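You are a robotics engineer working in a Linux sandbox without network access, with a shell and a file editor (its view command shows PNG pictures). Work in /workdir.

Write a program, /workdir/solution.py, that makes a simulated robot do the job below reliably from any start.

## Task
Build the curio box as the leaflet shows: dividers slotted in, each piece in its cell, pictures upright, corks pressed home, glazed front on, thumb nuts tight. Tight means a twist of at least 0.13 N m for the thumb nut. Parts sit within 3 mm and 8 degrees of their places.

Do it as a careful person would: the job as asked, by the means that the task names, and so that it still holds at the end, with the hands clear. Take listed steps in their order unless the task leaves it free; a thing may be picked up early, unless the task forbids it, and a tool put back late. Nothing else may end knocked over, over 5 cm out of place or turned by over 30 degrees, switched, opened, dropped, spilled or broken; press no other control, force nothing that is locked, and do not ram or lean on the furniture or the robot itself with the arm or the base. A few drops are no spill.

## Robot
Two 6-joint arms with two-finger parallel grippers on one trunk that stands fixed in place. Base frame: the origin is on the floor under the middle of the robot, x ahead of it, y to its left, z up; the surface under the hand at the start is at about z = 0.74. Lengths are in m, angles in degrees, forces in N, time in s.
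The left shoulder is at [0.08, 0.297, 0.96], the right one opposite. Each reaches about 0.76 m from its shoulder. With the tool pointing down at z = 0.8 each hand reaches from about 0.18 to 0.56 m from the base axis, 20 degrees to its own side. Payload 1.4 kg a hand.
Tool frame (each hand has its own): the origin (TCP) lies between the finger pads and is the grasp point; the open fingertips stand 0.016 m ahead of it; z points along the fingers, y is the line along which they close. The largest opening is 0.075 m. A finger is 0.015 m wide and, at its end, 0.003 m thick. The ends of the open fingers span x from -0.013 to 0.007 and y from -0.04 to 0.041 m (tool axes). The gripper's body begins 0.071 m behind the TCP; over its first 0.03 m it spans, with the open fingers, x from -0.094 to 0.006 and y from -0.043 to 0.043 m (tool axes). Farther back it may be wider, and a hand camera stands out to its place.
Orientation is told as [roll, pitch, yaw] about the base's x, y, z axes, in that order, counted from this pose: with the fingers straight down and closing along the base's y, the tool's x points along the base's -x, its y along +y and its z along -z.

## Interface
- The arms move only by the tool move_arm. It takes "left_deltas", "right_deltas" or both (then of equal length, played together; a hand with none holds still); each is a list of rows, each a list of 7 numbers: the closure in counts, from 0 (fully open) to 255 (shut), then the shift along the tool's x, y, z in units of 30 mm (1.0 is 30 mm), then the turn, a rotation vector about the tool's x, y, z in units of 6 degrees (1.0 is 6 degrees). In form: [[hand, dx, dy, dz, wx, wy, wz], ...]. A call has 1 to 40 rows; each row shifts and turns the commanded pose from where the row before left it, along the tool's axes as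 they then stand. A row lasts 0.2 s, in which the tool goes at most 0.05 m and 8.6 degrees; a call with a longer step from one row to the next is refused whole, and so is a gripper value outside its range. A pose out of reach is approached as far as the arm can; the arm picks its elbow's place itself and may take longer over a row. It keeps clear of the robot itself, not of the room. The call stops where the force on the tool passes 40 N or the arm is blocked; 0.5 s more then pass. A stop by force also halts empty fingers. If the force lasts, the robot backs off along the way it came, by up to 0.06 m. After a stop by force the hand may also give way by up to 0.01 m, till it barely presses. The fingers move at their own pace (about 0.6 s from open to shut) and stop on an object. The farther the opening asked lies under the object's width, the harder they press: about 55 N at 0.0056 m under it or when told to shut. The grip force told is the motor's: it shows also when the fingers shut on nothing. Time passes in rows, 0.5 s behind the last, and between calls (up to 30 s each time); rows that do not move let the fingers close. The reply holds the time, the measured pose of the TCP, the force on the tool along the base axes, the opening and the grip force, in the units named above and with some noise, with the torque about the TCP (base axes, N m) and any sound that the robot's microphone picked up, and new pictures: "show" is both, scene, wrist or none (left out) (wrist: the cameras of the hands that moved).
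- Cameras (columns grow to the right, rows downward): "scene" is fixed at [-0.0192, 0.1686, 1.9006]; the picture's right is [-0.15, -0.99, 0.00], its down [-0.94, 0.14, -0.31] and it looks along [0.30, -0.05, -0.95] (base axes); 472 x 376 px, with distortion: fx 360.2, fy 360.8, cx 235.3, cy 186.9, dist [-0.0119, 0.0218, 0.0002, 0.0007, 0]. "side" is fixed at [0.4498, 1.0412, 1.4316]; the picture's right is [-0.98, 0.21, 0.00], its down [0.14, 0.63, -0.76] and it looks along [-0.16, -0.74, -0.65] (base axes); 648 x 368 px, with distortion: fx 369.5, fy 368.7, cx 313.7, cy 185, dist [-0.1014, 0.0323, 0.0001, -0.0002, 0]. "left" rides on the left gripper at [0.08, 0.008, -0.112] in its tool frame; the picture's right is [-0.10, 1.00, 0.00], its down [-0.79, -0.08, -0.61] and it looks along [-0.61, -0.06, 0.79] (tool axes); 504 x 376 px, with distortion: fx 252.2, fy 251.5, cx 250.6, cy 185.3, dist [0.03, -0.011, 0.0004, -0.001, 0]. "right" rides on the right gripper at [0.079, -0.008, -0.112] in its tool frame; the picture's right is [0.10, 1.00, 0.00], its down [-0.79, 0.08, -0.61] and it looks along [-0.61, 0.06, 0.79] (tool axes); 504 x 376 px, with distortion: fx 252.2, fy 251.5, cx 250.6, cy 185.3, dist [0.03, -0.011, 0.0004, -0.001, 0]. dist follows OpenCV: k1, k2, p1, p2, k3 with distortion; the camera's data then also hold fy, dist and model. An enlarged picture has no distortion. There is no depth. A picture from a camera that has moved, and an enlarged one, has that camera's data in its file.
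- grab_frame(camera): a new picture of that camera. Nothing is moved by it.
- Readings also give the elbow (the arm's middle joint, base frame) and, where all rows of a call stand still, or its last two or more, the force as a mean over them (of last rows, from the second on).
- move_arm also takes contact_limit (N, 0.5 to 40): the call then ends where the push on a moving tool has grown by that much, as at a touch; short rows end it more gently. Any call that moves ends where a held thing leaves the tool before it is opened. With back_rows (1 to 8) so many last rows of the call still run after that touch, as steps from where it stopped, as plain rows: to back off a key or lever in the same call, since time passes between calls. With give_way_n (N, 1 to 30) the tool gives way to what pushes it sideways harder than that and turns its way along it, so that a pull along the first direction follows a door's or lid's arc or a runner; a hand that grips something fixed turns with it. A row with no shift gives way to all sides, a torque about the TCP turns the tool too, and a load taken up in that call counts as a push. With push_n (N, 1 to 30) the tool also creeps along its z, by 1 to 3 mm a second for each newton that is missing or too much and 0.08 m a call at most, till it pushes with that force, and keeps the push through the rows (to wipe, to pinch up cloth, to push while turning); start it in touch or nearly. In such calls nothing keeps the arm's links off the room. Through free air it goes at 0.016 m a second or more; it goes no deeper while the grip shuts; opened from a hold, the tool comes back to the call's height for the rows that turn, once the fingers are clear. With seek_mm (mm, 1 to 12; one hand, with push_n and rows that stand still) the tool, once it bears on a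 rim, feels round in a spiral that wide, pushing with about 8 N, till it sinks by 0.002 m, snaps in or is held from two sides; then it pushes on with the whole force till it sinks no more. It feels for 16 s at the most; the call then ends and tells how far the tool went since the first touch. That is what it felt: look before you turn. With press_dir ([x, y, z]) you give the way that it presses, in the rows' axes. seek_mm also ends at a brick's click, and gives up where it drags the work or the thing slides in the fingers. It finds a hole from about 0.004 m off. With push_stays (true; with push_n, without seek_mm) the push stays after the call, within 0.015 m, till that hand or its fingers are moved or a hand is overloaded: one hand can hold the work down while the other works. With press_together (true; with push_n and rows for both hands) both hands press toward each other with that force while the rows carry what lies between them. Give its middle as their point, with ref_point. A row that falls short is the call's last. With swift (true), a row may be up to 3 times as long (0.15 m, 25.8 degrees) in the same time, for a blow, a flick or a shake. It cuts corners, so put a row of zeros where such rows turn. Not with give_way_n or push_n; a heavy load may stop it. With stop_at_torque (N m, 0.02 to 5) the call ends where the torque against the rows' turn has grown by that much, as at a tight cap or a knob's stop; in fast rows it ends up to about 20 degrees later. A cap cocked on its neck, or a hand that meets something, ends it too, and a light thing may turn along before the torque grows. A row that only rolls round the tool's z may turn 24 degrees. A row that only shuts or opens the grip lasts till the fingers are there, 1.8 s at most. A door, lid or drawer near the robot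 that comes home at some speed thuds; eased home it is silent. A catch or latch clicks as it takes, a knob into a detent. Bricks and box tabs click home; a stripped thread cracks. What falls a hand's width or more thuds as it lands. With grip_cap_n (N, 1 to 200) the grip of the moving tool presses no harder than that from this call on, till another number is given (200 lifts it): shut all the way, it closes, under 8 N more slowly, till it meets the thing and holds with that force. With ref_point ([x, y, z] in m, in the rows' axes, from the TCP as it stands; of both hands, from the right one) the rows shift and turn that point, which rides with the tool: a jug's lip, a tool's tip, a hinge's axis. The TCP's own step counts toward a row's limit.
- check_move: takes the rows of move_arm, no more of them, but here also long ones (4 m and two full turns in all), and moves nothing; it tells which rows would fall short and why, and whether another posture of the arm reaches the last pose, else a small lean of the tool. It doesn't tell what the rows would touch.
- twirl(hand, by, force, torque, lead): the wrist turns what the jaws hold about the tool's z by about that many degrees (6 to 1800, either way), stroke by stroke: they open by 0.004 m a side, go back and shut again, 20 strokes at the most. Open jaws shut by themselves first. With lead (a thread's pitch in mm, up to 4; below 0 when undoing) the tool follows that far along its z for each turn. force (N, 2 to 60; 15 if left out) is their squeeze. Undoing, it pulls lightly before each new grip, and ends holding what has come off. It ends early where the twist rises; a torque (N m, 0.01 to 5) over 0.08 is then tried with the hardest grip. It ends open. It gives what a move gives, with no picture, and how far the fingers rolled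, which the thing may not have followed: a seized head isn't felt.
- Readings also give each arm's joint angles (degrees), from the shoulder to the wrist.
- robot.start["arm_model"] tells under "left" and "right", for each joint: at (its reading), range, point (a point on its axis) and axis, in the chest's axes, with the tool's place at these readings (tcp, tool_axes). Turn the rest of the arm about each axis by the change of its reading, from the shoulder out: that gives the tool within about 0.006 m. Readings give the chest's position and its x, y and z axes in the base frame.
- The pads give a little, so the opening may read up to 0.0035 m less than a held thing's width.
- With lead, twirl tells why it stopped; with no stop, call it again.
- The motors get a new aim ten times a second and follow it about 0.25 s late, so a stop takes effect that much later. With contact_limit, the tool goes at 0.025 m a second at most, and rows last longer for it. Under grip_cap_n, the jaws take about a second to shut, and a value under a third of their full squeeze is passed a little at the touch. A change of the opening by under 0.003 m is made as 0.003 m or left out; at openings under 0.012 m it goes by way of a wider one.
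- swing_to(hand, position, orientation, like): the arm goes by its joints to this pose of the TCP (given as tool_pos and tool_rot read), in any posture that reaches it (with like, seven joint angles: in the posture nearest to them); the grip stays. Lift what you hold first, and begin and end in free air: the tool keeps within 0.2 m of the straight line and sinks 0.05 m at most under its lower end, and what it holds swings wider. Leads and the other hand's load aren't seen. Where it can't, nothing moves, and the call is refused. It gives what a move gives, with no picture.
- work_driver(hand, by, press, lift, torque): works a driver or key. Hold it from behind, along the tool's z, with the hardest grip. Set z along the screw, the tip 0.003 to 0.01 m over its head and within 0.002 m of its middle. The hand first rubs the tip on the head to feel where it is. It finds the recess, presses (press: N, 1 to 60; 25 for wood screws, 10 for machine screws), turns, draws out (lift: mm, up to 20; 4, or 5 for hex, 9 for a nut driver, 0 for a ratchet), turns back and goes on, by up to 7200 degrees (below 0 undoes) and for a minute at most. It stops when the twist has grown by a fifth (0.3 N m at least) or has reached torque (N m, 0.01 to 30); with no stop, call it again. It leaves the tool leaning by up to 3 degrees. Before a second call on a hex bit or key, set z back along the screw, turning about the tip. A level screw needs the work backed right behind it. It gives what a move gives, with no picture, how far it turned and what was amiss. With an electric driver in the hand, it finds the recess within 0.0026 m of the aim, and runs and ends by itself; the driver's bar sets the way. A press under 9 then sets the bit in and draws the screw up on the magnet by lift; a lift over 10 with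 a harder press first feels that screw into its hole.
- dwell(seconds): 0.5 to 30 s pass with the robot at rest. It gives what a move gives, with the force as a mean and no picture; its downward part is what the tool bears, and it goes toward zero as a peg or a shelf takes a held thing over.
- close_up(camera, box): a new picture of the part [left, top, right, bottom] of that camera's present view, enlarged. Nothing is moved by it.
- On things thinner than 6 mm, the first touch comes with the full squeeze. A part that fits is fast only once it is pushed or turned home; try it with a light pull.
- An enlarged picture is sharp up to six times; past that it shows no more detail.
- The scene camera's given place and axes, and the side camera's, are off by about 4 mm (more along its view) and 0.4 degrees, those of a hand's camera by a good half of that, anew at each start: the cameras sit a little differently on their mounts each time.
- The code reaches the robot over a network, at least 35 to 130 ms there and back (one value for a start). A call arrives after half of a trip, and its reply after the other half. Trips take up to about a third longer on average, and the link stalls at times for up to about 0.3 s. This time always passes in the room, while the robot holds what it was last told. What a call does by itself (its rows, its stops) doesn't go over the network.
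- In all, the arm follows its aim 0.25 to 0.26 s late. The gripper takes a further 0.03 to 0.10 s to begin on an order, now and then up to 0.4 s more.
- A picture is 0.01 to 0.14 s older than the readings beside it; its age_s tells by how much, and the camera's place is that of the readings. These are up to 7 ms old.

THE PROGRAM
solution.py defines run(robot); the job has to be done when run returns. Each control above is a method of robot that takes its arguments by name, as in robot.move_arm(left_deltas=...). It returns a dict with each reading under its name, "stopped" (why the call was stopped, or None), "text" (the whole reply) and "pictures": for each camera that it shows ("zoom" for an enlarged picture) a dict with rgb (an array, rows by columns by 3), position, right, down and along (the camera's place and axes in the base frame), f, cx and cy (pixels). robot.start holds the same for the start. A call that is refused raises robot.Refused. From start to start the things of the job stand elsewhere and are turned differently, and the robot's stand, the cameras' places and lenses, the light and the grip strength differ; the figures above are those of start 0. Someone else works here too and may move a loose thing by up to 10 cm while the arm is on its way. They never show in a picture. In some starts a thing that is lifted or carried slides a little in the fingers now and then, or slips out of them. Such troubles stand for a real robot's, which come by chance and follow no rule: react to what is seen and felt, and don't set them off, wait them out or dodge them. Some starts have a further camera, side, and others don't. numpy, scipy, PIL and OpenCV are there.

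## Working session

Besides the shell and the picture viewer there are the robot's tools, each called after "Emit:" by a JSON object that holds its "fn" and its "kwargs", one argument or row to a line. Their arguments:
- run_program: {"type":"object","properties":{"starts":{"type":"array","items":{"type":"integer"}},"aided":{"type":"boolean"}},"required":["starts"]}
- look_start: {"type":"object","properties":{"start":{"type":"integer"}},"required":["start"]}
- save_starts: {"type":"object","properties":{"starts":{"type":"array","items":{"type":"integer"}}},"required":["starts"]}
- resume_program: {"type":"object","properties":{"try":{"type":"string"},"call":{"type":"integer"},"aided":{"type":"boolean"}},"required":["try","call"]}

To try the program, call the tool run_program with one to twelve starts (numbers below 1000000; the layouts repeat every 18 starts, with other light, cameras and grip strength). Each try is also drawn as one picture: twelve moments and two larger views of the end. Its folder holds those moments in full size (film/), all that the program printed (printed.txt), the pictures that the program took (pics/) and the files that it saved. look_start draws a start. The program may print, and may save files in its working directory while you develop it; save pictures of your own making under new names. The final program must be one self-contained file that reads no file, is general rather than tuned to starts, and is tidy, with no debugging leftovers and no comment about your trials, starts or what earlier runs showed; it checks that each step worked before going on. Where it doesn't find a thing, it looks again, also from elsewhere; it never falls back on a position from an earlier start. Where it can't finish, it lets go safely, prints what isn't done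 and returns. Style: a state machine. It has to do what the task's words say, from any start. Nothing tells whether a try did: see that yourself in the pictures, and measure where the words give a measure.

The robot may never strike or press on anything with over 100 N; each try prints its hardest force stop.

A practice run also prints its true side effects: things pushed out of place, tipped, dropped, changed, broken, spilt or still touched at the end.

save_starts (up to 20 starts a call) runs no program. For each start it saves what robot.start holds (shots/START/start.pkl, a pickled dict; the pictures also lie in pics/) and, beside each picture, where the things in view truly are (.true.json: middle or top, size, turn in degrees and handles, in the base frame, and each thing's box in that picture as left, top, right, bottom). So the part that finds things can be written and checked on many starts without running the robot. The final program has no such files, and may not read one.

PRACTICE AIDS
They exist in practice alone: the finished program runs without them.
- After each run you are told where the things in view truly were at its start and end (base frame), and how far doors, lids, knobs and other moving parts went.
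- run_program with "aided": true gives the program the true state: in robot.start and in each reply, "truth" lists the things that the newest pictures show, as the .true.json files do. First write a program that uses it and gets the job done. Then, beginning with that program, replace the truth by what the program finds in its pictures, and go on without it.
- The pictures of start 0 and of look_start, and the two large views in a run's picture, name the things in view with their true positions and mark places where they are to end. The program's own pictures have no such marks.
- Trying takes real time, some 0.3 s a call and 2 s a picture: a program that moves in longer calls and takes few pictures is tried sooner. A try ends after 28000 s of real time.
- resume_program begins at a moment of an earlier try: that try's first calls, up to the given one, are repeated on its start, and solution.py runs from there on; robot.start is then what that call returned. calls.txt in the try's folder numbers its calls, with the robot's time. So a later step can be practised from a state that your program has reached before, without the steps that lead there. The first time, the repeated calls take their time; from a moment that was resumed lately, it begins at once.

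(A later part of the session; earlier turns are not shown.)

Emit:
{"fn": "run_program", "kwargs": {
  "starts": [2016,2017,2018,2019,2020,2021,2022,2023,2024,2025,2026,2027],
  "aided": true
}}

```text
start 2016: the program ran to its end; ended at 1289 s after 1091 calls; force stops 0; side effects: none; picture: runs/059_start2016/film.png
truly, at the start (base frame, m): black curio case middle [0.34, 0.237, 0.769], turned -96.0 degrees; long divider middle [0.501, -0.095, 0.762], turned -90.0 degrees; short divider middle [0.467, -0.015, 0.762], turned -90.0 degrees; short divider middle [0.467, -0.175, 0.762], turned -90.0 degrees; short divider middle [0.433, -0.095, 0.762], turned -90.0 degrees; red pigment jar middle [0.199, 0.138, 0.751], turned -116.0 degrees; blue pigment jar middle [0.271, -0.177, 0.751], turned -17.0 degrees; green pigment jar middle [0.292, -0.305, 0.751], turned -122.0 degrees; red cotton reel middle [0.189, 0.007, 0.755], turned 137.0 degrees; black cotton reel middle [0.343, -0.164, 0.755], turned -175.0 degrees; fish picture block middle [0.322, 0.033, 0.753], turned -164.0 degrees; bee picture block middle [0.585, -0.002, 0.753], turned 110.0 degrees; watch picture block middle [0.367, -0.059, 0.753], turned -81.0 degrees; glazed front middle [0.285, 0.56, 0.753], turned -90.0 degrees; cork stopper middle [0.211, 0.083, 0.748], turned -7.0 degrees; cork stopper middle [0.204, 0.272, 0.748], turned 49.0 degrees
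truly, at the end (base frame, m): black curio case middle [0.34, 0.237, 0.769], turned -96.0 degrees; long divider middle [0.34, 0.237, 0.764], turned -96.0 degrees; short divider middle [0.347, 0.3, 0.764], turned -6.0 degrees; short divider middle [0.333, 0.174, 0.764], turned 174.0 degrees; short divider middle [0.34, 0.237, 0.764], turned -6.0 degrees; red pigment jar middle [0.312, 0.272, 0.758], turned -32.0 degrees; blue pigment jar middle [0.383, 0.329, 0.758], turned 51.0 degrees; green pigment jar middle [0.361, 0.138, 0.758], turned 22.0 degrees; red cotton reel middle [0.189, 0.007, 0.755], turned 137.0 degrees; black cotton reel middle [0.343, -0.164, 0.755], turned -175.0 degrees; fish picture block middle [0.322, 0.033, 0.753], turned -164.0 degrees; bee picture block middle [0.585, -0.002, 0.753], turned 110.0 degrees; watch picture block middle [0.367, -0.059, 0.753], turned -81.0 degrees; glazed front middle [0.285, 0.56, 0.753], turned -90.0 degrees; cork stopper middle [0.312, 0.272, 0.772], turned 16.0 degrees; cork stopper middle [0.361, 0.138, 0.772], turned 27.0 degrees
Not done: red reel, black reel, watch block, bee block, fish block, glazed front, thumb nut, thumb nut, thumb nut, thumb nut

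start 2017: the program ran to its end; ended at 2827 s after 2399 calls; force stops 0; side effects: none; picture: runs/059_start2017/film.png
truly, at the start (base frame, m): black curio case middle [0.492, 0.011, 0.769], turned -91.0 degrees; long divider middle [0.685, -0.329, 0.762], turned -99.0 degrees; short divider middle [0.664, -0.245, 0.762], turned -99.0 degrees; short divider middle [0.64, -0.403, 0.762], turned -99.0 degrees; short divider middle [0.618, -0.318, 0.762], turned -99.0 degrees; red pigment jar middle [0.36, -0.479, 0.751], turned 126.0 degrees; blue pigment jar middle [0.368, 0.02, 0.751], turned -31.0 degrees; green pigment jar middle [0.337, -0.392, 0.751], turned 176.0 degrees; red cotton reel middle [0.518, -0.185, 0.755], turned 83.0 degrees; black cotton reel middle [0.354, -0.227, 0.755], turned -13.0 degrees; fish picture block middle [0.465, -0.174, 0.753], turned 86.0 degrees; bee picture block middle [0.499, -0.348, 0.753], turned -162.0 degrees; watch picture block middle [0.42, -0.24, 0.753], turned -70.0 degrees; glazed front middle [0.434, 0.337, 0.753], turned -87.0 degrees; cork stopper middle [0.518, -0.278, 0.748], turned -124.0 degrees; cork stopper middle [0.41, -0.358, 0.748], turned 156.0 degrees
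truly, at the end (base frame, m): black curio case middle [0.488, 0.011, 0.769], turned -90.0 degrees; long divider middle [0.488, 0.012, 0.764], turned -90.0 degrees; short divider middle [0.488, -0.053, 0.764], turned -180.0 degrees; short divider middle [0.488, 0.011, 0.764], turned -180.0 degrees; short divider middle [0.488, 0.075, 0.764], turned -180.0 degrees; blue pigment jar middle [0.52, 0.107, 0.758], turned 29.0 degrees; green pigment jar middle [0.52, -0.084, 0.758], turned -167.0 degrees; red cotton reel middle [0.52, -0.02, 0.761], turned 82.0 degrees; black cotton reel middle [0.456, -0.084, 0.761], turned -13.0 degrees; fish picture block middle [0.456, -0.02, 0.759], turned -90.0 degrees; bee picture block middle [0.52, 0.044, 0.759], turned -90.0 degrees; watch picture block middle [0.456, 0.107, 0.759], turned -90.0 degrees; glazed front middle [0.489, 0.011, 0.796], turned 90.0 degrees; cork stopper middle [0.456, 0.044, 0.772], turned -80.0 degrees; cork stopper middle [0.52, -0.084, 0.772], turned -159.0 degrees; cork stopper middle [0.52, 0.107, 0.772], turned 178.0 degrees
long divider: the left camera doesn't show the case
long divider: the left camera doesn't show the case
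The curio box is built.

start 2018: the program ran to its end; ended at 2270 s after 1969 calls; force stops 0; side effects: none; picture: runs/059_start2018/film.png
truly, at the start (base frame, m): black curio case middle [0.401, 0.146, 0.769], turned -90.0 degrees; long divider middle [0.551, -0.195, 0.762], turned -90.0 degrees; short divider middle [0.517, -0.115, 0.762], turned -90.0 degrees; short divider middle [0.517, -0.275, 0.762], turned -90.0 degrees; short divider middle [0.483, -0.195, 0.762], turned -90.0 degrees; red pigment jar middle [0.262, 0.016, 0.751], turned -115.0 degrees; blue pigment jar middle [0.617, -0.306, 0.751], turned 141.0 degrees; green pigment jar middle [0.262, -0.293, 0.751], turned -92.0 degrees; red cotton reel middle [0.322, -0.085, 0.755], turned -11.0 degrees; black cotton reel middle [0.238, -0.227, 0.755], turned -1.0 degrees; fish picture block middle [0.386, -0.096, 0.753], turned -7.0 degrees; bee picture block middle [0.635, -0.077, 0.753], turned -47.0 degrees; watch picture block middle [0.418, -0.369, 0.753], turned -19.0 degrees; glazed front middle [0.33, 0.453, 0.753], turned -89.0 degrees; cork stopper middle [0.332, -0.138, 0.748], turned 33.0 degrees; cork stopper middle [0.431, -0.191, 0.748], turned -149.0 degrees
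truly, at the end (base frame, m): black curio case middle [0.396, 0.152, 0.769], turned -91.0 degrees; long divider middle [0.396, 0.152, 0.764], turned -91.0 degrees; short divider middle [0.396, 0.152, 0.764], turned 179.0 degrees; short divider middle [0.395, 0.088, 0.764], turned 179.0 degrees; short divider middle [0.398, 0.216, 0.764], turned -1.0 degrees; red pigment jar middle [0.365, 0.185, 0.758], turned -58.0 degrees; blue pigment jar middle [0.43, 0.248, 0.758], turned -115.0 degrees; green pigment jar middle [0.426, 0.056, 0.758], turned -92.0 degrees; red cotton reel middle [0.428, 0.12, 0.761], turned -57.0 degrees; black cotton reel middle [0.362, 0.057, 0.761], turned -88.0 degrees; fish picture block middle [0.363, 0.12, 0.759], turned -91.0 degrees; bee picture block middle [0.429, 0.184, 0.759], turned -91.0 degrees; watch picture block middle [0.366, 0.248, 0.759], turned -91.0 degrees; glazed front middle [0.397, 0.152, 0.796], turned 89.0 degrees; cork stopper middle [0.43, 0.248, 0.772], turned 92.0 degrees; cork stopper middle [0.365, 0.185, 0.772], turned -106.0 degrees
The curio box is built.

start 2019: the program ran to its end; ended at 2492 s after 2158 calls; force stops 0; side effects: none; picture: runs/059_start2019/film.png
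truly, at the start (base frame, m): black curio case middle [0.453, 0.036, 0.769], turned -97.0 degrees; long divider middle [0.645, -0.341, 0.762], turned -90.0 degrees; short divider middle [0.611, -0.261, 0.762], turned -90.0 degrees; short divider middle [0.611, -0.421, 0.762], turned -90.0 degrees; short divider middle [0.577, -0.342, 0.762], turned -90.0 degrees; red pigment jar middle [0.383, -0.154, 0.751], turned 0.0 degrees; blue pigment jar middle [0.438, -0.166, 0.751], turned -58.0 degrees; green pigment jar middle [0.451, -0.406, 0.751], turned 170.0 degrees; red cotton reel middle [0.497, -0.222, 0.755], turned -67.0 degrees; black cotton reel middle [0.493, -0.154, 0.755], turned 38.0 degrees; fish picture block middle [0.723, -0.283, 0.753], turned -20.0 degrees; bee picture block middle [0.426, -0.33, 0.753], turned 118.0 degrees; watch picture block middle [0.484, -0.348, 0.753], turned -178.0 degrees; glazed front middle [0.426, 0.37, 0.753], turned -92.0 degrees; cork stopper middle [0.386, -0.21, 0.748], turned 67.0 degrees; cork stopper middle [0.328, -0.079, 0.748], turned -18.0 degrees
truly, at the end (base frame, m): black curio case middle [0.453, 0.035, 0.769], turned -98.0 degrees; long divider middle [0.454, 0.035, 0.764], turned 82.0 degrees; short divider middle [0.454, 0.035, 0.764], turned -8.0 degrees; short divider middle [0.445, -0.028, 0.764], turned -8.0 degrees; short divider middle [0.462, 0.099, 0.764], turned -8.0 degrees; red pigment jar middle [0.427, 0.072, 0.758], turned 52.0 degrees; blue pigment jar middle [0.499, 0.126, 0.758], turned -6.0 degrees; green pigment jar middle [0.472, -0.064, 0.758], turned 177.0 degrees; red cotton reel middle [0.481, 0.0, 0.761], turned -14.0 degrees; black cotton reel middle [0.409, -0.055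, 0.761], turned 31.0 degrees; fish picture block middle [0.417, 0.008, 0.759], turned -98.0 degrees; bee picture block middle [0.49, 0.062, 0.759], turned -98.0 degrees; watch picture block middle [0.435, 0.135, 0.759], turned -98.0 degrees; glazed front middle [0.453, 0.036, 0.796], turned 82.0 degrees; cork stopper middle [0.472, -0.064, 0.772], turned 88.0 degrees; cork stopper middle [0.499, 0.126, 0.772], turned 33.0 degrees
The curio box is built.

start 2020: the program ran to its end; ended at 2689 s after 2518 calls; force stops 0; side effects: none; picture: runs/059_start2020/film.png
truly, at the start (base frame, m): black curio case middle [0.522, 0.135, 0.769], turned -89.0 degrees; long divider middle [0.713, -0.172, 0.762], turned -83.0 degrees; short divider middle [0.669, -0.097, 0.762], turned -83.0 degrees; short divider middle [0.689, -0.256, 0.762], turned -83.0 degrees; short divider middle [0.645, -0.181, 0.762], turned -83.0 degrees; red pigment jar middle [0.411, 0.155, 0.751], turned 84.0 degrees; blue pigment jar middle [0.357, -0.145, 0.751], turned 59.0 degrees; green pigment jar middle [0.551, -0.33, 0.751], turned -77.0 degrees; red cotton reel middle [0.403, -0.264, 0.755], turned -17.0 degrees; black cotton reel middle [0.539, -0.231, 0.755], turned -162.0 degrees; fish picture block middle [0.496, -0.063, 0.753], turned -65.0 degrees; bee picture block middle [0.786, -0.137, 0.753], turned 161.0 degrees; watch picture block middle [0.494, -0.152, 0.753], turned 55.0 degrees; glazed front middle [0.478, 0.522, 0.753], turned -91.0 degrees; cork stopper middle [0.559, -0.184, 0.748], turned -151.0 degrees; cork stopper middle [0.4, -0.058, 0.748], turned 110.0 degrees
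truly, at the end (base frame, m): black curio case middle [0.515, 0.132, 0.769], turned -93.0 degrees; long divider middle [0.515, 0.132, 0.764], turned -93.0 degrees; short divider middle [0.515, 0.132, 0.764], turned 177.0 degrees; short divider middle [0.518, 0.196, 0.764], turned 177.0 degrees; short divider middle [0.512, 0.068, 0.764], turned 177.0 degrees; red pigment jar middle [0.485, 0.165, 0.758], turned 98.0 degrees; blue pigment jar middle [0.552, 0.227, 0.758], turned 133.0 degrees; red cotton reel middle [0.546, 0.099, 0.761], turned 71.0 degrees; black cotton reel middle [0.478, 0.038, 0.761], turned -179.0 degrees; fish picture block middle [0.481, 0.102, 0.759], turned -93.0 degrees; bee picture block middle [0.549, 0.162, 0.759], turned -93.0 degrees; watch picture block middle [0.488, 0.23, 0.759], turned -93.0 degrees; glazed front middle [0.515, 0.132, 0.796], turned 87.0 degrees; cork stopper middle [0.542, 0.034, 0.772], turned -153.0 degrees; cork stopper middle [0.552, 0.227, 0.772], turned 149.0 degrees; cork stopper middle [0.485, 0.165, 0.772], turned 98.0 degrees
cork: the left arm stopped: stopped in row 9 (left hand): the arm was blocked (hand on something outside); the commanded pose is now the measured one
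The curio box is built.

start 2021: the program ran to its end; ended at 2988 s after 2563 calls; force stops 0; side effects: none; picture: runs/059_start2021/film.png
truly, at the start (base frame, m): black curio case middle [0.498, 0.091, 0.769], turned -90.0 degrees; long divider middle [0.642, -0.26, 0.762], turned -89.0 degrees; short divider middle [0.606, -0.181, 0.762], turned -89.0 degrees; short divider middle [0.609, -0.341, 0.762], turned -89.0 degrees; short divider middle [0.574, -0.261, 0.762], turned -89.0 degrees; red pigment jar middle [0.461, -0.345, 0.751], turned 47.0 degrees; blue pigment jar middle [0.362, 0.075, 0.751], turned 46.0 degrees; green pigment jar middle [0.751, -0.175, 0.751], turned -155.0 degrees; red cotton reel middle [0.39, -0.249, 0.755], turned 129.0 degrees; black cotton reel middle [0.362, -0.371, 0.755], turned -178.0 degrees; fish picture block middle [0.359, -0.009, 0.753], turned 78.0 degrees; bee picture block middle [0.7, -0.367, 0.753], turned -109.0 degrees; watch picture block middle [0.467, -0.428, 0.753], turned -23.0 degrees; glazed front middle [0.431, 0.418, 0.753], turned -91.0 degrees; cork stopper middle [0.444, -0.096, 0.748], turned -72.0 degrees; cork stopper middle [0.384, -0.316, 0.748], turned -100.0 degrees
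truly, at the end (base frame, m): black curio case middle [0.49, 0.086, 0.769], turned -92.0 degrees; long divider middle [0.49, 0.086, 0.764], turned -92.0 degrees; short divider middle [0.488, 0.022, 0.764], turned 178.0 degrees; short divider middle [0.49, 0.086, 0.764], turned 178.0 degrees; short divider middle [0.492, 0.15, 0.764], turned 178.0 degrees; red pigment jar middle [0.46, 0.12, 0.758], turned 151.0 degrees; blue pigment jar middle [0.526, 0.181, 0.758], turned 87.0 degrees; green pigment jar middle [0.52, -0.01, 0.758], turned -127.0 degrees; red cotton reel middle [0.521, 0.054, 0.761], turned 158.0 degrees; black cotton reel middle [0.455, -0.009, 0.761], turned -167.0 degrees; fish picture block middle [0.458, 0.056, 0.759], turned -92.0 degrees; bee picture block middle [0.523, 0.118, 0.759], turned -92.0 degrees; watch picture block middle [0.462, 0.183, 0.759], turned -92.0 degrees; glazed front middle [0.491, 0.087, 0.796], turned 88.0 degrees; cork stopper middle [0.526, 0.181, 0.772], turned -30.0 degrees; cork stopper middle [0.52, -0.01, 0.772], turned -56.0 degrees
long divider: it doesn't go in
long divider: the right arm has no free way
long divider: it doesn't go in
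Not done: thumb nut, thumb nut

start 2022: the program ran to its end; ended at 2142 s after 1933 calls; force stops 0; side effects: none; picture: runs/059_start2022/film.png
truly, at the start (base frame, m): black curio case middle [0.343, 0.214, 0.769], turned -85.0 degrees; long divider middle [0.501, -0.095, 0.762], turned -90.0 degrees; short divider middle [0.467, -0.015, 0.762], turned -90.0 degrees; short divider middle [0.467, -0.175, 0.762], turned -90.0 degrees; short divider middle [0.433, -0.095, 0.762], turned -90.0 degrees; red pigment jar middle [0.377, 0.028, 0.751], turned 142.0 degrees; blue pigment jar middle [0.327, -0.203, 0.751], turned 104.0 degrees; green pigment jar middle [0.327, -0.024, 0.751], turned 175.0 degrees; red cotton reel middle [0.241, -0.226, 0.755], turned -54.0 degrees; black cotton reel middle [0.279, -0.134, 0.755], turned -147.0 degrees; fish picture block middle [0.595, -0.056, 0.753], turned -6.0 degrees; bee picture block middle [0.224, -0.14, 0.753], turned -173.0 degrees; watch picture block middle [0.26, -0.014, 0.753], turned 81.0 degrees; glazed front middle [0.266, 0.565, 0.753], turned -92.0 degrees; cork stopper middle [0.224, 0.138, 0.748], turned 109.0 degrees; cork stopper middle [0.244, 0.035, 0.748], turned 34.0 degrees
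truly, at the end (base frame, m): black curio case middle [0.341, 0.214, 0.769], turned -84.0 degrees; long divider middle [0.34, 0.215, 0.764], turned -84.0 degrees; short divider middle [0.334, 0.278, 0.764], turned 6.0 degrees; short divider middle [0.347, 0.151, 0.764], turned -174.0 degrees; short divider middle [0.341, 0.214, 0.764], turned 6.0 degrees; red pigment jar middle [0.305, 0.243, 0.758], turned -166.0 degrees; blue pigment jar middle [0.363, 0.314, 0.758], turned -175.0 degrees; green pigment jar middle [0.383, 0.123, 0.758], turned -133.0 degrees; red cotton reel middle [0.376, 0.186, 0.761], turned 43.0 degrees; black cotton reel middle [0.319, 0.116, 0.761], turned -126.0 degrees; fish picture block middle [0.312, 0.18, 0.759], turned -84.0 degrees; bee picture block middle [0.369, 0.25, 0.759], turned -84.0 degrees; watch picture block middle [0.299, 0.307, 0.759], turned -84.0 degrees; glazed front middle [0.34, 0.215, 0.796], turned 96.0 degrees; cork stopper middle [0.363, 0.314, 0.772], turned 113.0 degrees; cork stopper middle [0.305, 0.243, 0.772], turned 26.0 degrees
The curio box is built.

start 2023: the program ran to its end; ended at 2626 s after 2398 calls; force stops 0; side effects: none; picture: runs/059_start2023/film.png
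truly, at the start (base frame, m): black curio case middle [0.479, 0.217, 0.769], turned -95.0 degrees; long divider middle [0.655, -0.14, 0.762], turned -90.0 degrees; short divider middle [0.621, -0.06, 0.762], turned -90.0 degrees; short divider middle [0.622, -0.22, 0.762], turned -90.0 degrees; short divider middle [0.587, -0.14, 0.762], turned -90.0 degrees; red pigment jar middle [0.365, -0.069, 0.751], turned 28.0 degrees; blue pigment jar middle [0.346, -0.127, 0.751], turned 101.0 degrees; green pigment jar middle [0.44, -0.015, 0.751], turned -49.0 degrees; red cotton reel middle [0.358, -0.227, 0.755], turned 104.0 degrees; black cotton reel middle [0.341, -0.177, 0.755], turned 132.0 degrees; fish picture block middle [0.518, -0.024, 0.753], turned -41.0 degrees; bee picture block middle [0.423, -0.16, 0.753], turned 23.0 degrees; watch picture block middle [0.414, -0.299, 0.753], turned 20.0 degrees; glazed front middle [0.421, 0.538, 0.753], turned -84.0 degrees; cork stopper middle [0.513, -0.255, 0.748], turned 47.0 degrees; cork stopper middle [0.351, 0.342, 0.748], turned 38.0 degrees
truly, at the end (base frame, m): black curio case middle [0.467, 0.222, 0.769], turned -98.0 degrees; long divider middle [0.468, 0.222, 0.764], turned -98.0 degrees; short divider middle [0.458, 0.159, 0.764], turned 172.0 degrees; short divider middle [0.468, 0.222, 0.764], turned 172.0 degrees; short divider middle [0.477, 0.285, 0.764], turned 172.0 degrees; red pigment jar middle [0.441, 0.259, 0.758], turned 80.0 degrees; blue pigment jar middle [0.514, 0.313, 0.758], turned 154.0 degrees; green pigment jar middle [0.486, 0.123, 0.758], turned -8.0 degrees; red cotton reel middle [0.495, 0.186, 0.761], turned 170.0 degrees; black cotton reel middle [0.422, 0.132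, 0.761], turned -163.0 degrees; fish picture block middle [0.432, 0.195, 0.759], turned -98.0 degrees; bee picture block middle [0.504, 0.249, 0.759], turned -98.0 degrees; watch picture block middle [0.45, 0.322, 0.759], turned -98.0 degrees; glazed front middle [0.467, 0.222, 0.796], turned 82.0 degrees; cork stopper middle [0.486, 0.123, 0.772], turned 113.0 degrees; cork stopper middle [0.514, 0.313, 0.772], turned 28.0 degrees
The curio box is built.

start 2024: the program ran to its end; ended at 2649 s after 2115 calls; force stops 0; side effects: none; picture: runs/059_start2024/film.png
truly, at the start (base frame, m): black curio case middle [0.46, 0.093, 0.769], turned -90.0 degrees; long divider middle [0.592, -0.258, 0.762], turned -90.0 degrees; short divider middle [0.558, -0.178, 0.762], turned -90.0 degrees; short divider middle [0.559, -0.338, 0.762], turned -90.0 degrees; short divider middle [0.524, -0.258, 0.762], turned -90.0 degrees; red pigment jar middle [0.309, -0.145, 0.751], turned -19.0 degrees; blue pigment jar middle [0.349, 0.019, 0.751], turned 40.0 degrees; green pigment jar middle [0.704, -0.291, 0.751], turned 153.0 degrees; red cotton reel middle [0.462, -0.099, 0.755], turned 127.0 degrees; black cotton reel middle [0.426, -0.322, 0.755], turned 146.0 degrees; fish picture block middle [0.659, -0.142, 0.753], turned 99.0 degrees; bee picture block middle [0.39, -0.178, 0.753], turned -150.0 degrees; watch picture block middle [0.358, -0.322, 0.753], turned 20.0 degrees; glazed front middle [0.382, 0.416, 0.753], turned -94.0 degrees; cork stopper middle [0.322, -0.203, 0.748], turned -156.0 degrees; cork stopper middle [0.428, -0.45, 0.748], turned 138.0 degrees
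truly, at the end (base frame, m): black curio case middle [0.457, 0.092, 0.769], turned -89.0 degrees; long divider middle [0.457, 0.092, 0.764], turned -89.0 degrees; short divider middle [0.456, 0.156, 0.764], turned -179.0 degrees; short divider middle [0.459, 0.028, 0.764], turned 2.0 degrees; short divider middle [0.457, 0.092, 0.764], turned -179.0 degrees; red pigment jar middle [0.425, 0.124, 0.758], turned 57.0 degrees; blue pigment jar middle [0.487, 0.189, 0.758], turned 42.0 degrees; green pigment jar middle [0.492, -0.002, 0.758], turned 155.0 degrees; red cotton reel middle [0.49, 0.061, 0.761], turned -165.0 degrees; black cotton reel middle [0.428, -0.004, 0.761], turned -150.0 degrees; fish picture block middle [0.426, 0.06, 0.759], turned -89.0 degrees; bee picture block middle [0.489, 0.125, 0.759], turned -89.0 degrees; watch picture block middle [0.423, 0.188, 0.759], turned -89.0 degrees; glazed front middle [0.458, 0.092, 0.796], turned 91.0 degrees; cork stopper middle [0.487, 0.189, 0.772], turned -90.0 degrees; cork stopper middle [0.425, 0.124, 0.772], turned -132.0 degrees
The curio box is built.

start 2025: the program ran to its end; ended at 2529 s after 2280 calls; force stops 0; side effects: none; picture: runs/059_start2025/film.png
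truly, at the start (base frame, m): black curio case middle [0.481, 0.041, 0.769], turned -93.0 degrees; long divider middle [0.67, -0.317, 0.762], turned -82.0 degrees; short divider middle [0.626, -0.243, 0.762], turned -82.0 degrees; short divider middle [0.647, -0.401, 0.762], turned -82.0 degrees; short divider middle [0.603, -0.326, 0.762], turned -82.0 degrees; red pigment jar middle [0.435, -0.22, 0.751], turned 112.0 degrees; blue pigment jar middle [0.375, -0.282, 0.751], turned -143.0 degrees; green pigment jar middle [0.38, -0.457, 0.751], turned 46.0 degrees; red cotton reel middle [0.319, -0.386, 0.755], turned 46.0 degrees; black cotton reel middle [0.516, -0.352, 0.755], turned -49.0 degrees; fish picture block middle [0.356, -0.158, 0.753], turned -43.0 degrees; bee picture block middle [0.382, -0.372, 0.753], turned -117.0 degrees; watch picture block middle [0.353, -0.075, 0.753], turned 0.0 degrees; glazed front middle [0.44, 0.357, 0.753], turned -94.0 degrees; cork stopper middle [0.484, -0.188, 0.748], turned 72.0 degrees; cork stopper middle [0.354, 0.002, 0.748], turned -158.0 degrees
truly, at the end (base frame, m): black curio case middle [0.476, 0.04, 0.769], turned -93.0 degrees; long divider middle [0.476, 0.04, 0.764], turned -93.0 degrees; short divider middle [0.476, 0.04, 0.764], turned 177.0 degrees; short divider middle [0.48, 0.104, 0.764], turned 177.0 degrees; short divider middle [0.473, -0.024, 0.764], turned 177.0 degrees; red pigment jar middle [0.446, 0.074, 0.758], turned -175.0 degrees; blue pigment jar middle [0.514, 0.134, 0.758], turned -54.0 degrees; green pigment jar middle [0.503, -0.057, 0.758], turned 73.0 degrees; red cotton reel middle [0.506, 0.007, 0.761], turned 87.0 degrees; black cotton reel middle [0.438, -0.053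, 0.761], turned -49.0 degrees; fish picture block middle [0.442, 0.01, 0.759], turned -93.0 degrees; bee picture block middle [0.51, 0.07, 0.759], turned -93.0 degrees; watch picture block middle [0.45, 0.138, 0.759], turned -93.0 degrees; glazed front middle [0.475, 0.041, 0.796], turned 87.0 degrees; cork stopper middle [0.503, -0.057, 0.772], turned 83.0 degrees; cork stopper middle [0.514, 0.134, 0.772], turned -119.0 degrees
The curio box is built.

start 2026: the program ran to its end; ended at 2204 s after 2023 calls; force stops 0; side effects: none; picture: runs/059_start2026/film.png
truly, at the start (base frame, m): black curio case middle [0.37, 0.099, 0.769], turned -90.0 degrees; long divider middle [0.551, -0.245, 0.762], turned -90.0 degrees; short divider middle [0.517, -0.165, 0.762], turned -90.0 degrees; short divider middle [0.517, -0.325, 0.762], turned -90.0 degrees; short divider middle [0.483, -0.245, 0.762], turned -90.0 degrees; red pigment jar middle [0.319, -0.108, 0.751], turned -110.0 degrees; blue pigment jar middle [0.608, -0.168, 0.751], turned 140.0 degrees; green pigment jar middle [0.379, -0.076, 0.751], turned 79.0 degrees; red cotton reel middle [0.238, -0.337, 0.755], turned 163.0 degrees; black cotton reel middle [0.628, -0.251, 0.755], turned -171.0 degrees; fish picture block middle [0.283, -0.431, 0.753], turned -95.0 degrees; bee picture block middle [0.363, -0.267, 0.753], turned -24.0 degrees; watch picture block middle [0.299, -0.271, 0.753], turned -77.0 degrees; glazed front middle [0.304, 0.406, 0.753], turned -93.0 degrees; cork stopper middle [0.254, 0.134, 0.748], turned -153.0 degrees; cork stopper middle [0.403, -0.121, 0.748], turned 175.0 degrees
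truly, at the end (base frame, m): black curio case middle [0.373, 0.102, 0.769], turned -91.0 degrees; long divider middle [0.373, 0.102, 0.764], turned -91.0 degrees; short divider middle [0.374, 0.167, 0.764], turned 179.0 degrees; short divider middle [0.371, 0.039, 0.764], turned 179.0 degrees; short divider middle [0.372, 0.103, 0.764], turned 179.0 degrees; red pigment jar middle [0.342, 0.136, 0.758], turned -37.0 degrees; blue pigment jar middle [0.407, 0.198, 0.758], turned -145.0 degrees; green pigment jar middle [0.402, 0.006, 0.758], turned 92.0 degrees; red cotton reel middle [0.404, 0.07, 0.761], turned 148.0 degrees; black cotton reel middle [0.339, 0.008, 0.761], turned -79.0 degrees; fish picture block middle [0.34, 0.071, 0.759], turned -92.0 degrees; bee picture block middle [0.405, 0.134, 0.759], turned -91.0 degrees; watch picture block middle [0.343, 0.199, 0.759], turned -91.0 degrees; glazed front middle [0.373, 0.103, 0.796], turned 89.0 degrees; cork stopper middle [0.407, 0.198, 0.772], turned -93.0 degrees; cork stopper middle [0.342, 0.136, 0.772], turned -142.0 degrees
The curio box is built.

start 2027: the program ran to its end; ended at 2124 s after 1785 calls; force stops 0; side effects: none; picture: runs/059_start2027/film.png
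truly, at the start (base frame, m): black curio case middle [0.384, 0.129, 0.769], turned -91.0 degrees; long divider middle [0.561, -0.233, 0.762], turned -89.0 degrees; short divider middle [0.526, -0.154, 0.762], turned -89.0 degrees; short divider middle [0.528, -0.314, 0.762], turned -89.0 degrees; short divider middle [0.493, -0.234, 0.762], turned -89.0 degrees; red pigment jar middle [0.263, 0.266, 0.751], turned -52.0 degrees; blue pigment jar middle [0.397, -0.352, 0.751], turned 60.0 degrees; green pigment jar middle [0.384, -0.082, 0.751], turned -3.0 degrees; red cotton reel middle [0.301, -0.177, 0.755], turned -61.0 degrees; black cotton reel middle [0.423, -0.294, 0.755], turned 72.0 degrees; fish picture block middle [0.435, -0.056, 0.753], turned -177.0 degrees; bee picture block middle [0.328, -0.247, 0.753], turned 150.0 degrees; watch picture block middle [0.266, 0.019, 0.753], turned -80.0 degrees; glazed front middle [0.318, 0.461, 0.753], turned -84.0 degrees; cork stopper middle [0.249, 0.17, 0.748], turned 129.0 degrees; cork stopper middle [0.383, -0.163, 0.748], turned -6.0 degrees
truly, at the end (base frame, m): black curio case middle [0.384, 0.13, 0.769], turned -91.0 degrees; long divider middle [0.384, 0.13, 0.764], turned -91.0 degrees; short divider middle [0.384, 0.194, 0.764], turned 179.0 degrees; short divider middle [0.383, 0.066, 0.764], turned 179.0 degrees; short divider middle [0.384, 0.13, 0.764], turned 179.0 degrees; red pigment jar middle [0.353, 0.162, 0.758], turned 21.0 degrees; blue pigment jar middle [0.417, 0.225, 0.758], turned 165.0 degrees; green pigment jar middle [0.415, 0.033, 0.758], turned 42.0 degrees; red cotton reel middle [0.416, 0.097, 0.761], turned 13.0 degrees; black cotton reel middle [0.35, 0.034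, 0.761], turned 161.0 degrees; fish picture block middle [0.352, 0.098, 0.759], turned -91.0 degrees; bee picture block middle [0.417, 0.161, 0.759], turned -91.0 degrees; watch picture block middle [0.353, 0.226, 0.759], turned -91.0 degrees; glazed front middle [0.383, 0.129, 0.796], turned 89.0 degrees; cork stopper middle [0.417, 0.225, 0.772], turned 126.0 degrees; cork stopper middle [0.415, 0.033, 0.772], turned 20.0 degrees
The curio box is built.
```

```bash
cd /workdir; grep -v -e kept -e "head pan" runs/059_start2016/log.txt | awk '/== choose cork/{p=NR} {a[NR]=$0} END{for(i=p;i<=NR && i<p+60;i++) print a[i]}' | cut -c1-200; grep -n "assign\|search" runs/059_start2016/log.txt | head -12
```

```text
== choose cork call 630 t 686 cpu 73 mem 239
== survey red reel call 630 t 686 cpu 73 mem 239
find_case 0.81 0.77 [0.5 -0.0 -0.0 | -0.0 -0.0 -0.0] [-0.1 0.2 -0.0 | -0.0 -0.0 -0.0]
assign 8 (red reel) [0.7 0.8 0.9]
== search red reel call 644 t 690 cpu 81 mem 251
  search [558.0 562.5 752.0] 10
assign 0 (red reel) [0.6]
  search [288.0 369.0 752.0] 5
assign 0 (red reel) [0.6]
  search [255.0 202.5 752.0] 2
assign 0 (red reel) [0.6]
== choose red reel call 653 t 714 cpu 82 mem 251
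== survey red reel call 653 t 714 cpu 82 mem 251
find_case 0.81 0.77 [0.5 -0.0 -0.0 | -0.0 -0.0 0.0] [-0.0 -0.0 -0.0 | -0.0 -0.0 0.0]
assign 8 (red reel) [0.7 0.8 0.9]
== search red reel call 667 t 720 cpu 90 mem 253
  search [558.0 562.5 752.0] 10
assign 0 (red reel) [0.6]
  search [288.0 369.0 752.0] 5
assign 0 (red reel) [0.6]
  search [255.0 202.5 752.0] 2
assign 0 (red reel) [0.6]
== choose red reel call 676 t 744 cpu 90 mem 253
== survey red reel call 676 t 744 cpu 90 mem 253
find_case 0.81 0.77 [0.5 -0.0 -0.0 | -0.0 -0.0 0.0] [-0.0 -0.0 -0.0 | -0.0 -0.0 0.0]
assign 8 (red reel) [0.7 0.8 0.9]
== search red reel call 690 t 750 cpu 98 mem 253
  search [558.0 562.5 752.0] 10
assign 0 (red reel) [0.6]
  search [288.0 369.0 752.0] 5
assign 0 (red reel) [0.6]
  search [255.0 202.5 752.0] 2
assign 0 (red reel) [0.6]
== choose red reel call 699 t 774 cpu 99 mem 253
== survey red reel call 699 t 774 cpu 99 mem 253
find_case 0.81 0.77 [0.5 -0.0 -0.0 | -0.0 -0.0 -0.0] [0.0 -0.0 -0.0 | -0.0 -0.0 -0.0]
assign 8 (red reel) [0.7 0.8 0.9]
== search red reel call 713 t 779 cpu 107 mem 253
  search [558.0 562.5 752.0] 10
assign 0 (red reel) [0.6]
  search [288.0 369.0 752.0] 5
assign 0 (red reel) [0.6]
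  search [255.0 202.5 752.0] 2
assign 0 (red reel) [0.6]
== choose red reel call 722 t 803 cpu 107 mem 253
== survey red reel call 722 t 803 cpu 107 mem 253
find_case 0.81 0.77 [0.5 -0.0 -0.0 | -0.0 -0.0 0.0] [-0.0 -0.0 -0.0 | -0.0 -0.0 0.0]
assign 8 (red reel) [0.7 0.8 0.9]
== search red reel call 736 t 809 cpu 115 mem 253
  search [558.0 562.5 752.0] 10
assign 0 (red reel) [0.6]
  search [288.0 369.0 752.0] 5
assign 0 (red reel) [0.6]
  search [255.0 202.5 752.0] 2
assign 0 (red reel) [0.6]
== choose red reel call 745 t 833 cpu 116 mem 253
== survey red reel call 745 t 833 cpu 116 mem 253
find_case 0.81 0.77 [0.5 -0.0 -0.0 | -0.0 -0.0 0.0] [0.0 -0.0 -0.0 | -0.0 -0.0 0.0]
assign 8 (red reel) [0.7 0.8 0.9]
== search red reel call 759 t 839 cpu 124 mem 253
4:assign 15 (red reel) [0.7 0.7 0.9]
56:== search long divider call 48 t 96 cpu 14 mem 239
57:  search [563.1 548.6 752.0] 10
58:    kept k/0052_search
59:assign 0 (red reel) [0.6]
60:  search [302.6 365.5 752.0] 6
61:    kept k/0055_search
62:assign 0 (red reel) [0.6]
421:assign 8 (red reel) [0.7 0.8 0.9]
422:== search red reel call 644 t 690 cpu 81 mem 251
423:  search [558.0 562.5 752.0] 10
424:    kept k/0647_search
```

```bash
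cd /workdir && grep -v -e kept -e "head pan" runs/059_start2021/log.txt | awk '/== choose thumb nut/{p=NR} {a[NR]=$0} END{for(i=NR-110;i<=NR;i++) print a[i]}' | cut -c1-200 | head -70; grep -n "assign\|search" runs/059_start2021/log.txt | head -12
```

```text
== survey thumb nut call 2292 t 2592 cpu 224 mem 261
find_case 0.54 0.58 [2.9 1.3 -0.0 | -0.0 -0.0 1.0] [-0.0 0.0 -0.0 | -0.0 -0.0 -0.0]
assign 0 (thumb nut thumb nut) [0.6 0.6]
== search thumb nut call 2308 t 2597 cpu 226 mem 261
  search [712.5 -118.5 752.0] 10
assign 0 (thumb nut thumb nut) [0.6 0.6]
  search [405.0 195.0 752.0] 5
assign 0 (thumb nut thumb nut) [0.6 0.6]
  search [547.5 -75.0 752.0] 2
assign 0 (thumb nut thumb nut) [0.6 0.6]
== choose thumb nut call 2319 t 2631 cpu 227 mem 261
== survey thumb nut call 2319 t 2631 cpu 227 mem 261
find_case 0.54 0.58 [2.9 1.3 -0.0 | -0.0 -0.0 1.0] [0.0 -0.0 -0.0 | -0.0 -0.0 0.0]
assign 0 (thumb nut thumb nut) [0.6 0.6]
== search thumb nut call 2335 t 2636 cpu 230 mem 261
  search [712.5 -118.5 752.0] 10
assign 0 (thumb nut thumb nut) [0.6 0.6]
  search [405.0 195.0 752.0] 5
assign 0 (thumb nut thumb nut) [0.6 0.6]
  search [547.5 -75.0 752.0] 2
assign 0 (thumb nut thumb nut) [0.6 0.6]
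== choose thumb nut call 2346 t 2670 cpu 231 mem 261
== survey thumb nut call 2346 t 2670 cpu 231 mem 261
find_case 0.54 0.58 [2.9 1.3 -0.0 | -0.0 -0.0 1.0] [0.0 -0.0 -0.0 | -0.0 -0.0 0.0]
assign 0 (thumb nut thumb nut) [0.6 0.6]
== search thumb nut call 2362 t 2674 cpu 234 mem 261
  search [712.5 -118.5 752.0] 10
assign 0 (thumb nut thumb nut) [0.6 0.6]
  search [405.0 195.0 752.0] 5
assign 0 (thumb nut thumb nut) [0.6 0.6]
  search [547.5 -75.0 752.0] 2
assign 0 (thumb nut thumb nut) [0.6 0.6]
== choose thumb nut call 2373 t 2709 cpu 235 mem 261
== survey thumb nut call 2373 t 2709 cpu 235 mem 261
find_case 0.54 0.58 [2.9 1.3 -0.0 | -0.0 -0.0 1.0] [-0.0 0.0 -0.0 | -0.0 -0.0 0.0]
assign 0 (thumb nut thumb nut) [0.6 0.6]
== search thumb nut call 2389 t 2714 cpu 238 mem 261
  search [712.5 -118.5 752.0] 10
assign 0 (thumb nut thumb nut) [0.6 0.6]
  search [405.0 195.0 752.0] 5
assign 0 (thumb nut thumb nut) [0.6 0.6]
  search [547.5 -75.0 752.0] 2
assign 0 (thumb nut thumb nut) [0.6 0.6]
== choose thumb nut call 2400 t 2748 cpu 239 mem 261
== survey thumb nut call 2400 t 2748 cpu 239 mem 261
find_case 0.54 0.58 [2.9 1.3 -0.0 | -0.0 -0.0 1.0] [-0.0 -0.0 -0.0 | -0.0 -0.0 -0.0]
assign 0 (thumb nut thumb nut) [0.6 0.6]
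== search thumb nut call 2416 t 2753 cpu 242 mem 261
  search [712.5 -118.5 752.0] 10
assign 0 (thumb nut thumb nut) [0.6 0.6]
  search [405.0 195.0 752.0] 5
assign 0 (thumb nut thumb nut) [0.6 0.6]
  search [547.5 -75.0 752.0] 2
assign 0 (thumb nut thumb nut) [0.6 0.6]
== choose thumb nut call 2427 t 2787 cpu 243 mem 261
== survey thumb nut call 2427 t 2787 cpu 243 mem 261
find_case 0.54 0.58 [2.9 1.3 -0.0 | -0.0 -0.0 1.0] [0.0 0.0 -0.0 | -0.0 -0.0 -0.0]
assign 0 (thumb nut thumb nut) [0.6 0.6]
== search thumb nut call 2443 t 2792 cpu 246 mem 261
  search [712.5 -118.5 752.0] 10
assign 0 (thumb nut thumb nut) [0.6 0.6]
  search [405.0 195.0 752.0] 5
assign 0 (thumb nut thumb nut) [0.6 0.6]
  search [547.5 -75.0 752.0] 2
assign 0 (thumb nut thumb nut) [0.6 0.6]
== choose thumb nut call 2454 t 2826 cpu 247 mem 261
== survey thumb nut call 2454 t 2826 cpu 247 mem 261
find_case 0.54 0.58 [2.9 1.3 -0.0 | -0.0 -0.0 1.0] [0.0 -0.0 -0.0 | -0.0 -0.0 0.0]
assign 0 (thumb nut thumb nut) [0.6 0.6]
== search thumb nut call 2470 t 2831 cpu 249 mem 261
4:assign 12 (green jar thumb nut thumb nut) [0.6 0.8 0.8]
61:== search long divider call 50 t 91 cpu 9 mem 246
62:  search [717.8 -131.4 752.0] 10
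63:    kept k/0053_search
64:assign 1 (thumb nut thumb nut) [0.6 0.6 0.9]
65:  search [489.6 -54.2 752.0] 10
66:    kept k/0056_search
67:assign 0 (thumb nut thumb nut) [0.6 0.6]
965:assign 0 (thumb nut thumb nut) [0.6 0.6]
966:== search thumb nut call 2038 t 2210 cpu 189 mem 259
967:  search [712.5 -118.5 752.0] 10
968:    kept k/2041_search
```

```bash
cd /workdir && cat src/p7_survey.py; ls runs/059_start2016/pics | head -30; ls runs/059_start2021/pics | head -20
```

```text
# ---------------------------------------------------------------------------------------------
# Finding things on the mat

BENCH = np.array([[0.12, -0.66], [0.88, 0.84]])


def tint(colour, mat=MAT):
    """How a colour differs from the mat's: two shares of hue and a lesser one of brightness."""
    r, g, b = np.moveaxis(np.log((colour + 25.0) / (np.asarray(mat) + 25.0)), -1, 0)
    return np.stack([r - g, b - g, 0.4 * (r + g + b) / 3], -1).astype(np.float32)


def mat_colour(colours):
    """Of the hues that many of these colours have, the greenest is the mat's."""
    colours = colours[colours.max(-1) > 60]
    if len(colours) < 100:
        return np.array(MAT, float)
    hues = np.clip(np.round(tint(colours)[:, :2] / 0.01), -60, 60).astype(int) + 60
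    counts = cv2.GaussianBlur(np.histogram2d(*hues.T, bins=np.arange(122))[0], (0, 0), 1.5)
    modes = np.argwhere((counts == cv2.dilate(counts, np.ones((7, 7)))) & (counts > 0.2 * counts.max()))
    return np.median(colours[norm(hues - modes[modes.sum(1).argmin()]) < 4], axis=0)


class Overview:
    """The tints that one camera sees over a part of the table, as a map in the plane of the small parts."""
    CELL, LEVEL = 1.5 * MM, TABLE_Z + 12 * MM

    def __init__(self, pictures, area, hiding=()):
        self.pictures, self.eye = pictures, pictures[0].pose[:3, 3]
        x, y = np.meshgrid(*(np.arange(low, high, self.CELL) for low, high in area.T), indexing="ij")
        self.points = np.dstack([x, y, 0 * x + self.LEVEL])
        whole = pictures[0].sample(pictures[0].pixels(self.points))
        self.seen, colour = pictures[0].inside(pictures[0].pixels(self.points)), whole.copy()
        for tile in pictures[1:]:
            pixels = tile.pixels(self.points)
            inside = tile.inside(pixels, 1) & self.seen
            if inside.sum() > 100:
                values = tile.sample(pixels)[inside]
                colour[inside] = values * np.median((whole[inside] + 1) / (values + 1), axis=0)
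        self.hide(hiding)
        tints = tint(colour * MAT / mat_colour(colour[self.seen][::5]))
        plain = (self.seen & (norm(tints[..., :2]) < 0.06) & (abs(tints[..., 2]) < 0.2)).astype(np.float32)
        sums = cv2.blur(np.dstack([tints * plain[..., None], plain]), (75, 75))
        self.tints = tints - sums[..., :3] / (sums[..., 3:] + 0.03)
        self.bare = self.seen & (norm(self.tints * [1, 1, 0.4]) < 0.07)

    def outline(self):
        """Points around the mat, which goes on behind the edge of the robot's plate."""
        points = self.points[cv2.erode(self.bare.astype(np.uint8), np.ones((13, 13))) > 0]
        if len(points) < 100:
            raise Trouble("the mat isn't seen")
        points = np.vstack([points, points[points[:, 0] < 0.24] * [0, 1, 1] + [0.156, 0, 0]])
        return points[ConvexHull(points[:, :2]).vertices]

    def keep_to(self, outline):
        """Leaves out what lies beyond an outline, and returns its inside."""
        inside = cv2.fillConvexPoly(np.zeros(self.seen.shape, np.uint8), self.cell(outline)[:, ::-1].astype(np.int32), 1)
        self.seen &= cv2.dilate(inside, np.ones((13, 13))) > 0
        return inside

    def hide(self, bodies, margin=2):
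        """Leaves out what these bodies cover."""
        covered = np.zeros(self.seen.shape, np.uint8)
        for corners in (apply(pose, solid.corners()) for pose, solids in bodies for solid in solids):
            reach = (self.LEVEL - self.eye[2]) / np.minimum(corners[:, 2:] - self.eye[2], -5 * MM)
            cells = self.cell(self.eye + (corners - self.eye) * reach)
            cv2.fillConvexPoly(covered, cv2.convexHull(cells[:, ::-1].astype(np.int32)), 1)
        self.seen = self.seen & (cv2.dilate(covered, np.ones((2 * margin + 1,) * 2)) == 0)

    def cell(self, points):
        return np.round((points[..., :2] - self.points[0, 0, :2]) / self.CELL).astype(int)

    def share(self, mask, point):
        """How much of a small patch around the point, as the camera sees it, the mask holds."""
        i, j = np.clip(self.cell(self.eye + (point - self.eye) * (self.LEVEL - self.eye[2]) / (point - self.eye)[2]),
                       4, np.subtract(mask.shape, 5))
        return mask[i - 4:i + 5, j - 4:j + 5].mean()

    def render(self, pose, solids, step):
        """The model's tints on a patch of the map, where it covers it, and the patch's first cell."""
        corners = apply(pose, np.vstack([solid.corners() for solid in solids]))
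        cells = self.cell(self.eye + (corners - self.eye) * (self.LEVEL - self.eye[2]) / (corners[:, 2:] - self.eye[2]))
        first = cells.min(0) - 3 * step
        x, y = np.meshgrid(*(self.points[0, 0, k] + np.arange(first[k], cells[:, k].max() + 4 * step, step) * self.CELL
                             for k in range(2)), indexing="ij")
        rays = np.c_[x.ravel(), y.ravel(), 0 * x.ravel() + self.LEVEL] - self.eye
        colour = cast([(pose, solids)], self.eye, rays)[0].reshape(*x.shape, 3)
        cover = cv2.dilate(np.isfinite(colour[..., 0]).astype(np.float32), np.ones((5, 5)))
        return cv2.GaussianBlur(np.nan_to_num(tint(colour)), (0, 0), 0.6), cover, first

    def match(self, pose, solids, reach, step=1):
        """Slides the model up to `reach`. Gives its best likeness to the map, up to 1, and its pose there."""
        (model, cover, first), slide = self.render(pose, solids, step), int(reach / self.CELL / step)
        rows, columns = (first[k] + np.arange(-slide, model.shape[k] + slide) * step for k in range(2))
        i, j = np.ix_(np.clip(rows, 0, self.seen.shape[0] - 1), np.clip(columns, 0, self.seen.shape[1] - 1))
        known = (self.seen[i, j] & (i == rows[:, None]) & (j == columns)).astype(np.float32)
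        tints = self.tints[i, j] * known[..., None]
        if solids is LEAFLET:
            tints, model = (known * ~self.bare[i, j])[..., None], np.minimum(norm(model) / 0.1, 1)[..., None]
        common, own, other = (cv2.matchTemplate(a, b, cv2.TM_CCORR) for a, b in (
            (tints, model), (0.3 + 0.7 * known, (model**2).sum(-1)), ((tints**2).sum(-1), cover)))
        likeness = 2 * common / (own + other + 1e-6)
        best = np.array(np.unravel_index(likeness.argmax(), likeness.shape))
        return float(likeness.max()), shifted(pose, np.r_[(best - slide) * step * self.CELL, 0])

    def best(self, poses, solids, reach, step=1):
        return max((self.match(pose, solids, reach, step) for pose in poses), key=lambda match: match[0])

    def find_large(self, solids, before=None):
        """The likeness and the pose of a large thing. Of its two ways round, it keeps the one that it had `before`."""
        middle, yaw = self.points.mean((0, 1)), 0.0 if before is None else yaw_of(before)
        pose = self.best([on_table(*middle[:2], yaw + wrap(k * 10 * DEG, np.pi)) for k in range(18)], solids, 0.75, 4)[1]
        flips = (0, np.pi) if before is None else (0,)
        pose = self.best([pose @ at(yaw=flip + a * DEG) for flip in flips for a in (-4, 0, 4)], solids, 0.05, 3)[1]
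        return self.best([pose @ at(yaw=a * DEG) for a in (-2, -1, 0, 1, 2)], solids, 0.012, 2)

    def find_small(self, models):
        """For each spot on the mat that is as large as a part, the likeness and the pose of each model."""
        foreign = ~self.bare & self.seen
        foreign = cv2.morphologyEx(foreign.astype(np.uint8), cv2.MORPH_CLOSE, np.ones((3, 3)))
        depth = cv2.GaussianBlur(cv2.distanceTransform(foreign, cv2.DIST_L2, 5), (0, 0), 2) * self.CELL
        spots = []
        for i, j in np.argwhere((depth > 3.5 * MM) & (depth == cv2.dilate(depth, np.ones((15, 15))))):
            here, spot = on_table(*self.points[i, j, :2]), {}
            for name, solids in models.items():
                spot[name] = self.match(here, solids, 12 * MM)
                if "block" in name and depth[i, j] > 7 * MM and spot[name][0] > 0.4:
                    pose = self.best([spot[name][1] @ at(yaw=a) for a in ROUND[:12]], solids, 5 * MM)[1]
                    likeness, pose = self.best([pose @ at(yaw=a * DEG) for a in range(-6, 7, 3)], solids, 3 * MM)
                    tile = min(self.pictures[1:] or self.pictures, key=lambda tile: np.abs(tile.pixels(pose[:3, 3]) / tile.size - 0.5).max())
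                    drawn, pose = read_block(tile, pose, name)
                    spot[name] = likeness - 0.17 * (drawn < 0.62), pose
                elif "block" in name:
                    spot[name] = 0.0, here
            spots.append((*max(spot.values(), key=lambda match: match[0]), spot))
        spots.sort(key=lambda spot: -spot[0])
        return [spot for k, (likeness, pose, spot) in enumerate(spots)
                if likeness > 0.55 and all(gap_xy(pose, better[1]) > 19 * MM for better in spots[:k])]


def scan(robot, camera, whole, area):
    """A fixed camera's picture, followed by close-ups that cover the area at about a pixel a millimetre."""
    x, y = np.meshgrid(*(np.arange(low, high, 0.02) for low, high in area.T))
    points = np.c_[x.ravel(), y.ravel(), 0 * x.ravel() + TABLE_Z]
    pixels = whole.pixels(points)
    pixels = pixels[whole.inside(pixels)]
    size = whole.size / np.clip(norm(points.mean(0) - whole.pose[:3, 3]) / whole.focal[0] / MM, 1, 6)
    pictures = [whole]
    if len(pixels):
        low, span = pixels.min(0), np.ptp(pixels, axis=0)
        counts = np.maximum(np.ceil(span / (0.92 * size)), 1)
        for index in np.unique(np.minimum((pixels - low) // ((span + 1) / counts), counts - 1), axis=0):
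            corner = np.clip(low + (index + 0.5) * span / counts - size / 2, 0, whole.size - size)
            pictures.append(enlarged(robot, camera, whole, corner, corner + size))
    return pictures


def read_block(picture, pose, name, reach=5, turns=(-6, 0, 6)):
    """Finds the drawing on a block's top within `reach` steps of 1.25 mm, any side up and at these further turns (degrees).
    Gives how well it matches at best, and the block's pose for that."""
    drawing = np.array([[float(digit) for digit in row] for row in DRAWINGS[name.split()[0]].split()], np.float32)
    drawing = cv2.resize(drawing, None, fx=2, fy=2, interpolation=cv2.INTER_CUBIC)
    x, y = np.meshgrid(np.arange(-9.5 - reach, 10 + reach) * 1.25, np.arange(13.5 + reach, -14 - reach, -1) * 1.25)
    options = []
    for turn in np.add.outer([0, 90, 180, 270], turns).ravel() * DEG:
        turned = pose @ at(yaw=turn)
        blue = picture.sample(picture.pixels(apply(turned, np.dstack([x, y, 0 * x + 26]) * MM)))[..., 2]
        likeness = cv2.matchTemplate(cv2.GaussianBlur(blue, (0, 0), 0.7), drawing, cv2.TM_CCOEFF_NORMED)
        row, column = np.unravel_index(likeness.argmax(), likeness.shape)
        options.append((float(likeness.max()), turned @ at((column - reach) * 1.25 * MM, (reach - row) * 1.25 * MM)))
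    return max(options, key=lambda option: option[0])


def read_reel(picture, pose):
    """The name of the reel at this pose, by whether its thread is redder than its flange; None if no thread shows."""
    pixels = np.stack(np.meshgrid(*(np.arange(2.0, size - 2, 4) for size in picture.size)), -1)
    flange, _, thread, _ = model = reel_model(THREAD["red"])
    shown = cast([(pose, model)], picture.pose[:3, 3], picture.rays(pixels).reshape(-1, 3))[0].reshape(*pixels.shape[:2], 3)
    masks = [cv2.erode((shown == colour).all(-1).astype(np.uint8), np.ones((2, 2))) > 0 for colour in (thread.side, flange.top)]
    if masks[0].sum() < 10:
        return None
    colours = [np.median(picture.sample(pixels)[mask], axis=0) + 3 for mask in masks]
    note("  thread", masks[0].sum(), colours, np.log(colours[0][0] / colours[0][1] / colours[1][0] * colours[1][1]))  #D
    return "red reel" if colours[0][0] / colours[0][1] > colours[1][0] / colours[1][1] else "black reel"
000_left.json
000_left.png
000_right.json
000_right.png
000_scene.json
000_scene.png
000_side.json
000_side.png
004_scene.json
004_scene.png
005_zoom.json
005_zoom.png
006_zoom.json
006_zoom.png
007_zoom.json
007_zoom.png
008_zoom.json
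008_zoom.png
009_zoom.json
009_zoom.png
010_zoom.json
010_zoom.png
011_zoom.json
011_zoom.png
012_zoom.json
012_zoom.png
013_zoom.json
013_zoom.png
014_zoom.json
014_zoom.png
000_left.json
000_left.png
000_right.json
000_right.png
000_scene.json
000_scene.png
000_side.json
000_side.png
004_scene.json
004_scene.png
005_zoom.json
005_zoom.png
006_zoom.json
006_zoom.png
007_zoom.json
007_zoom.png
008_zoom.json
008_zoom.png
009_zoom.json
009_zoom.png
```

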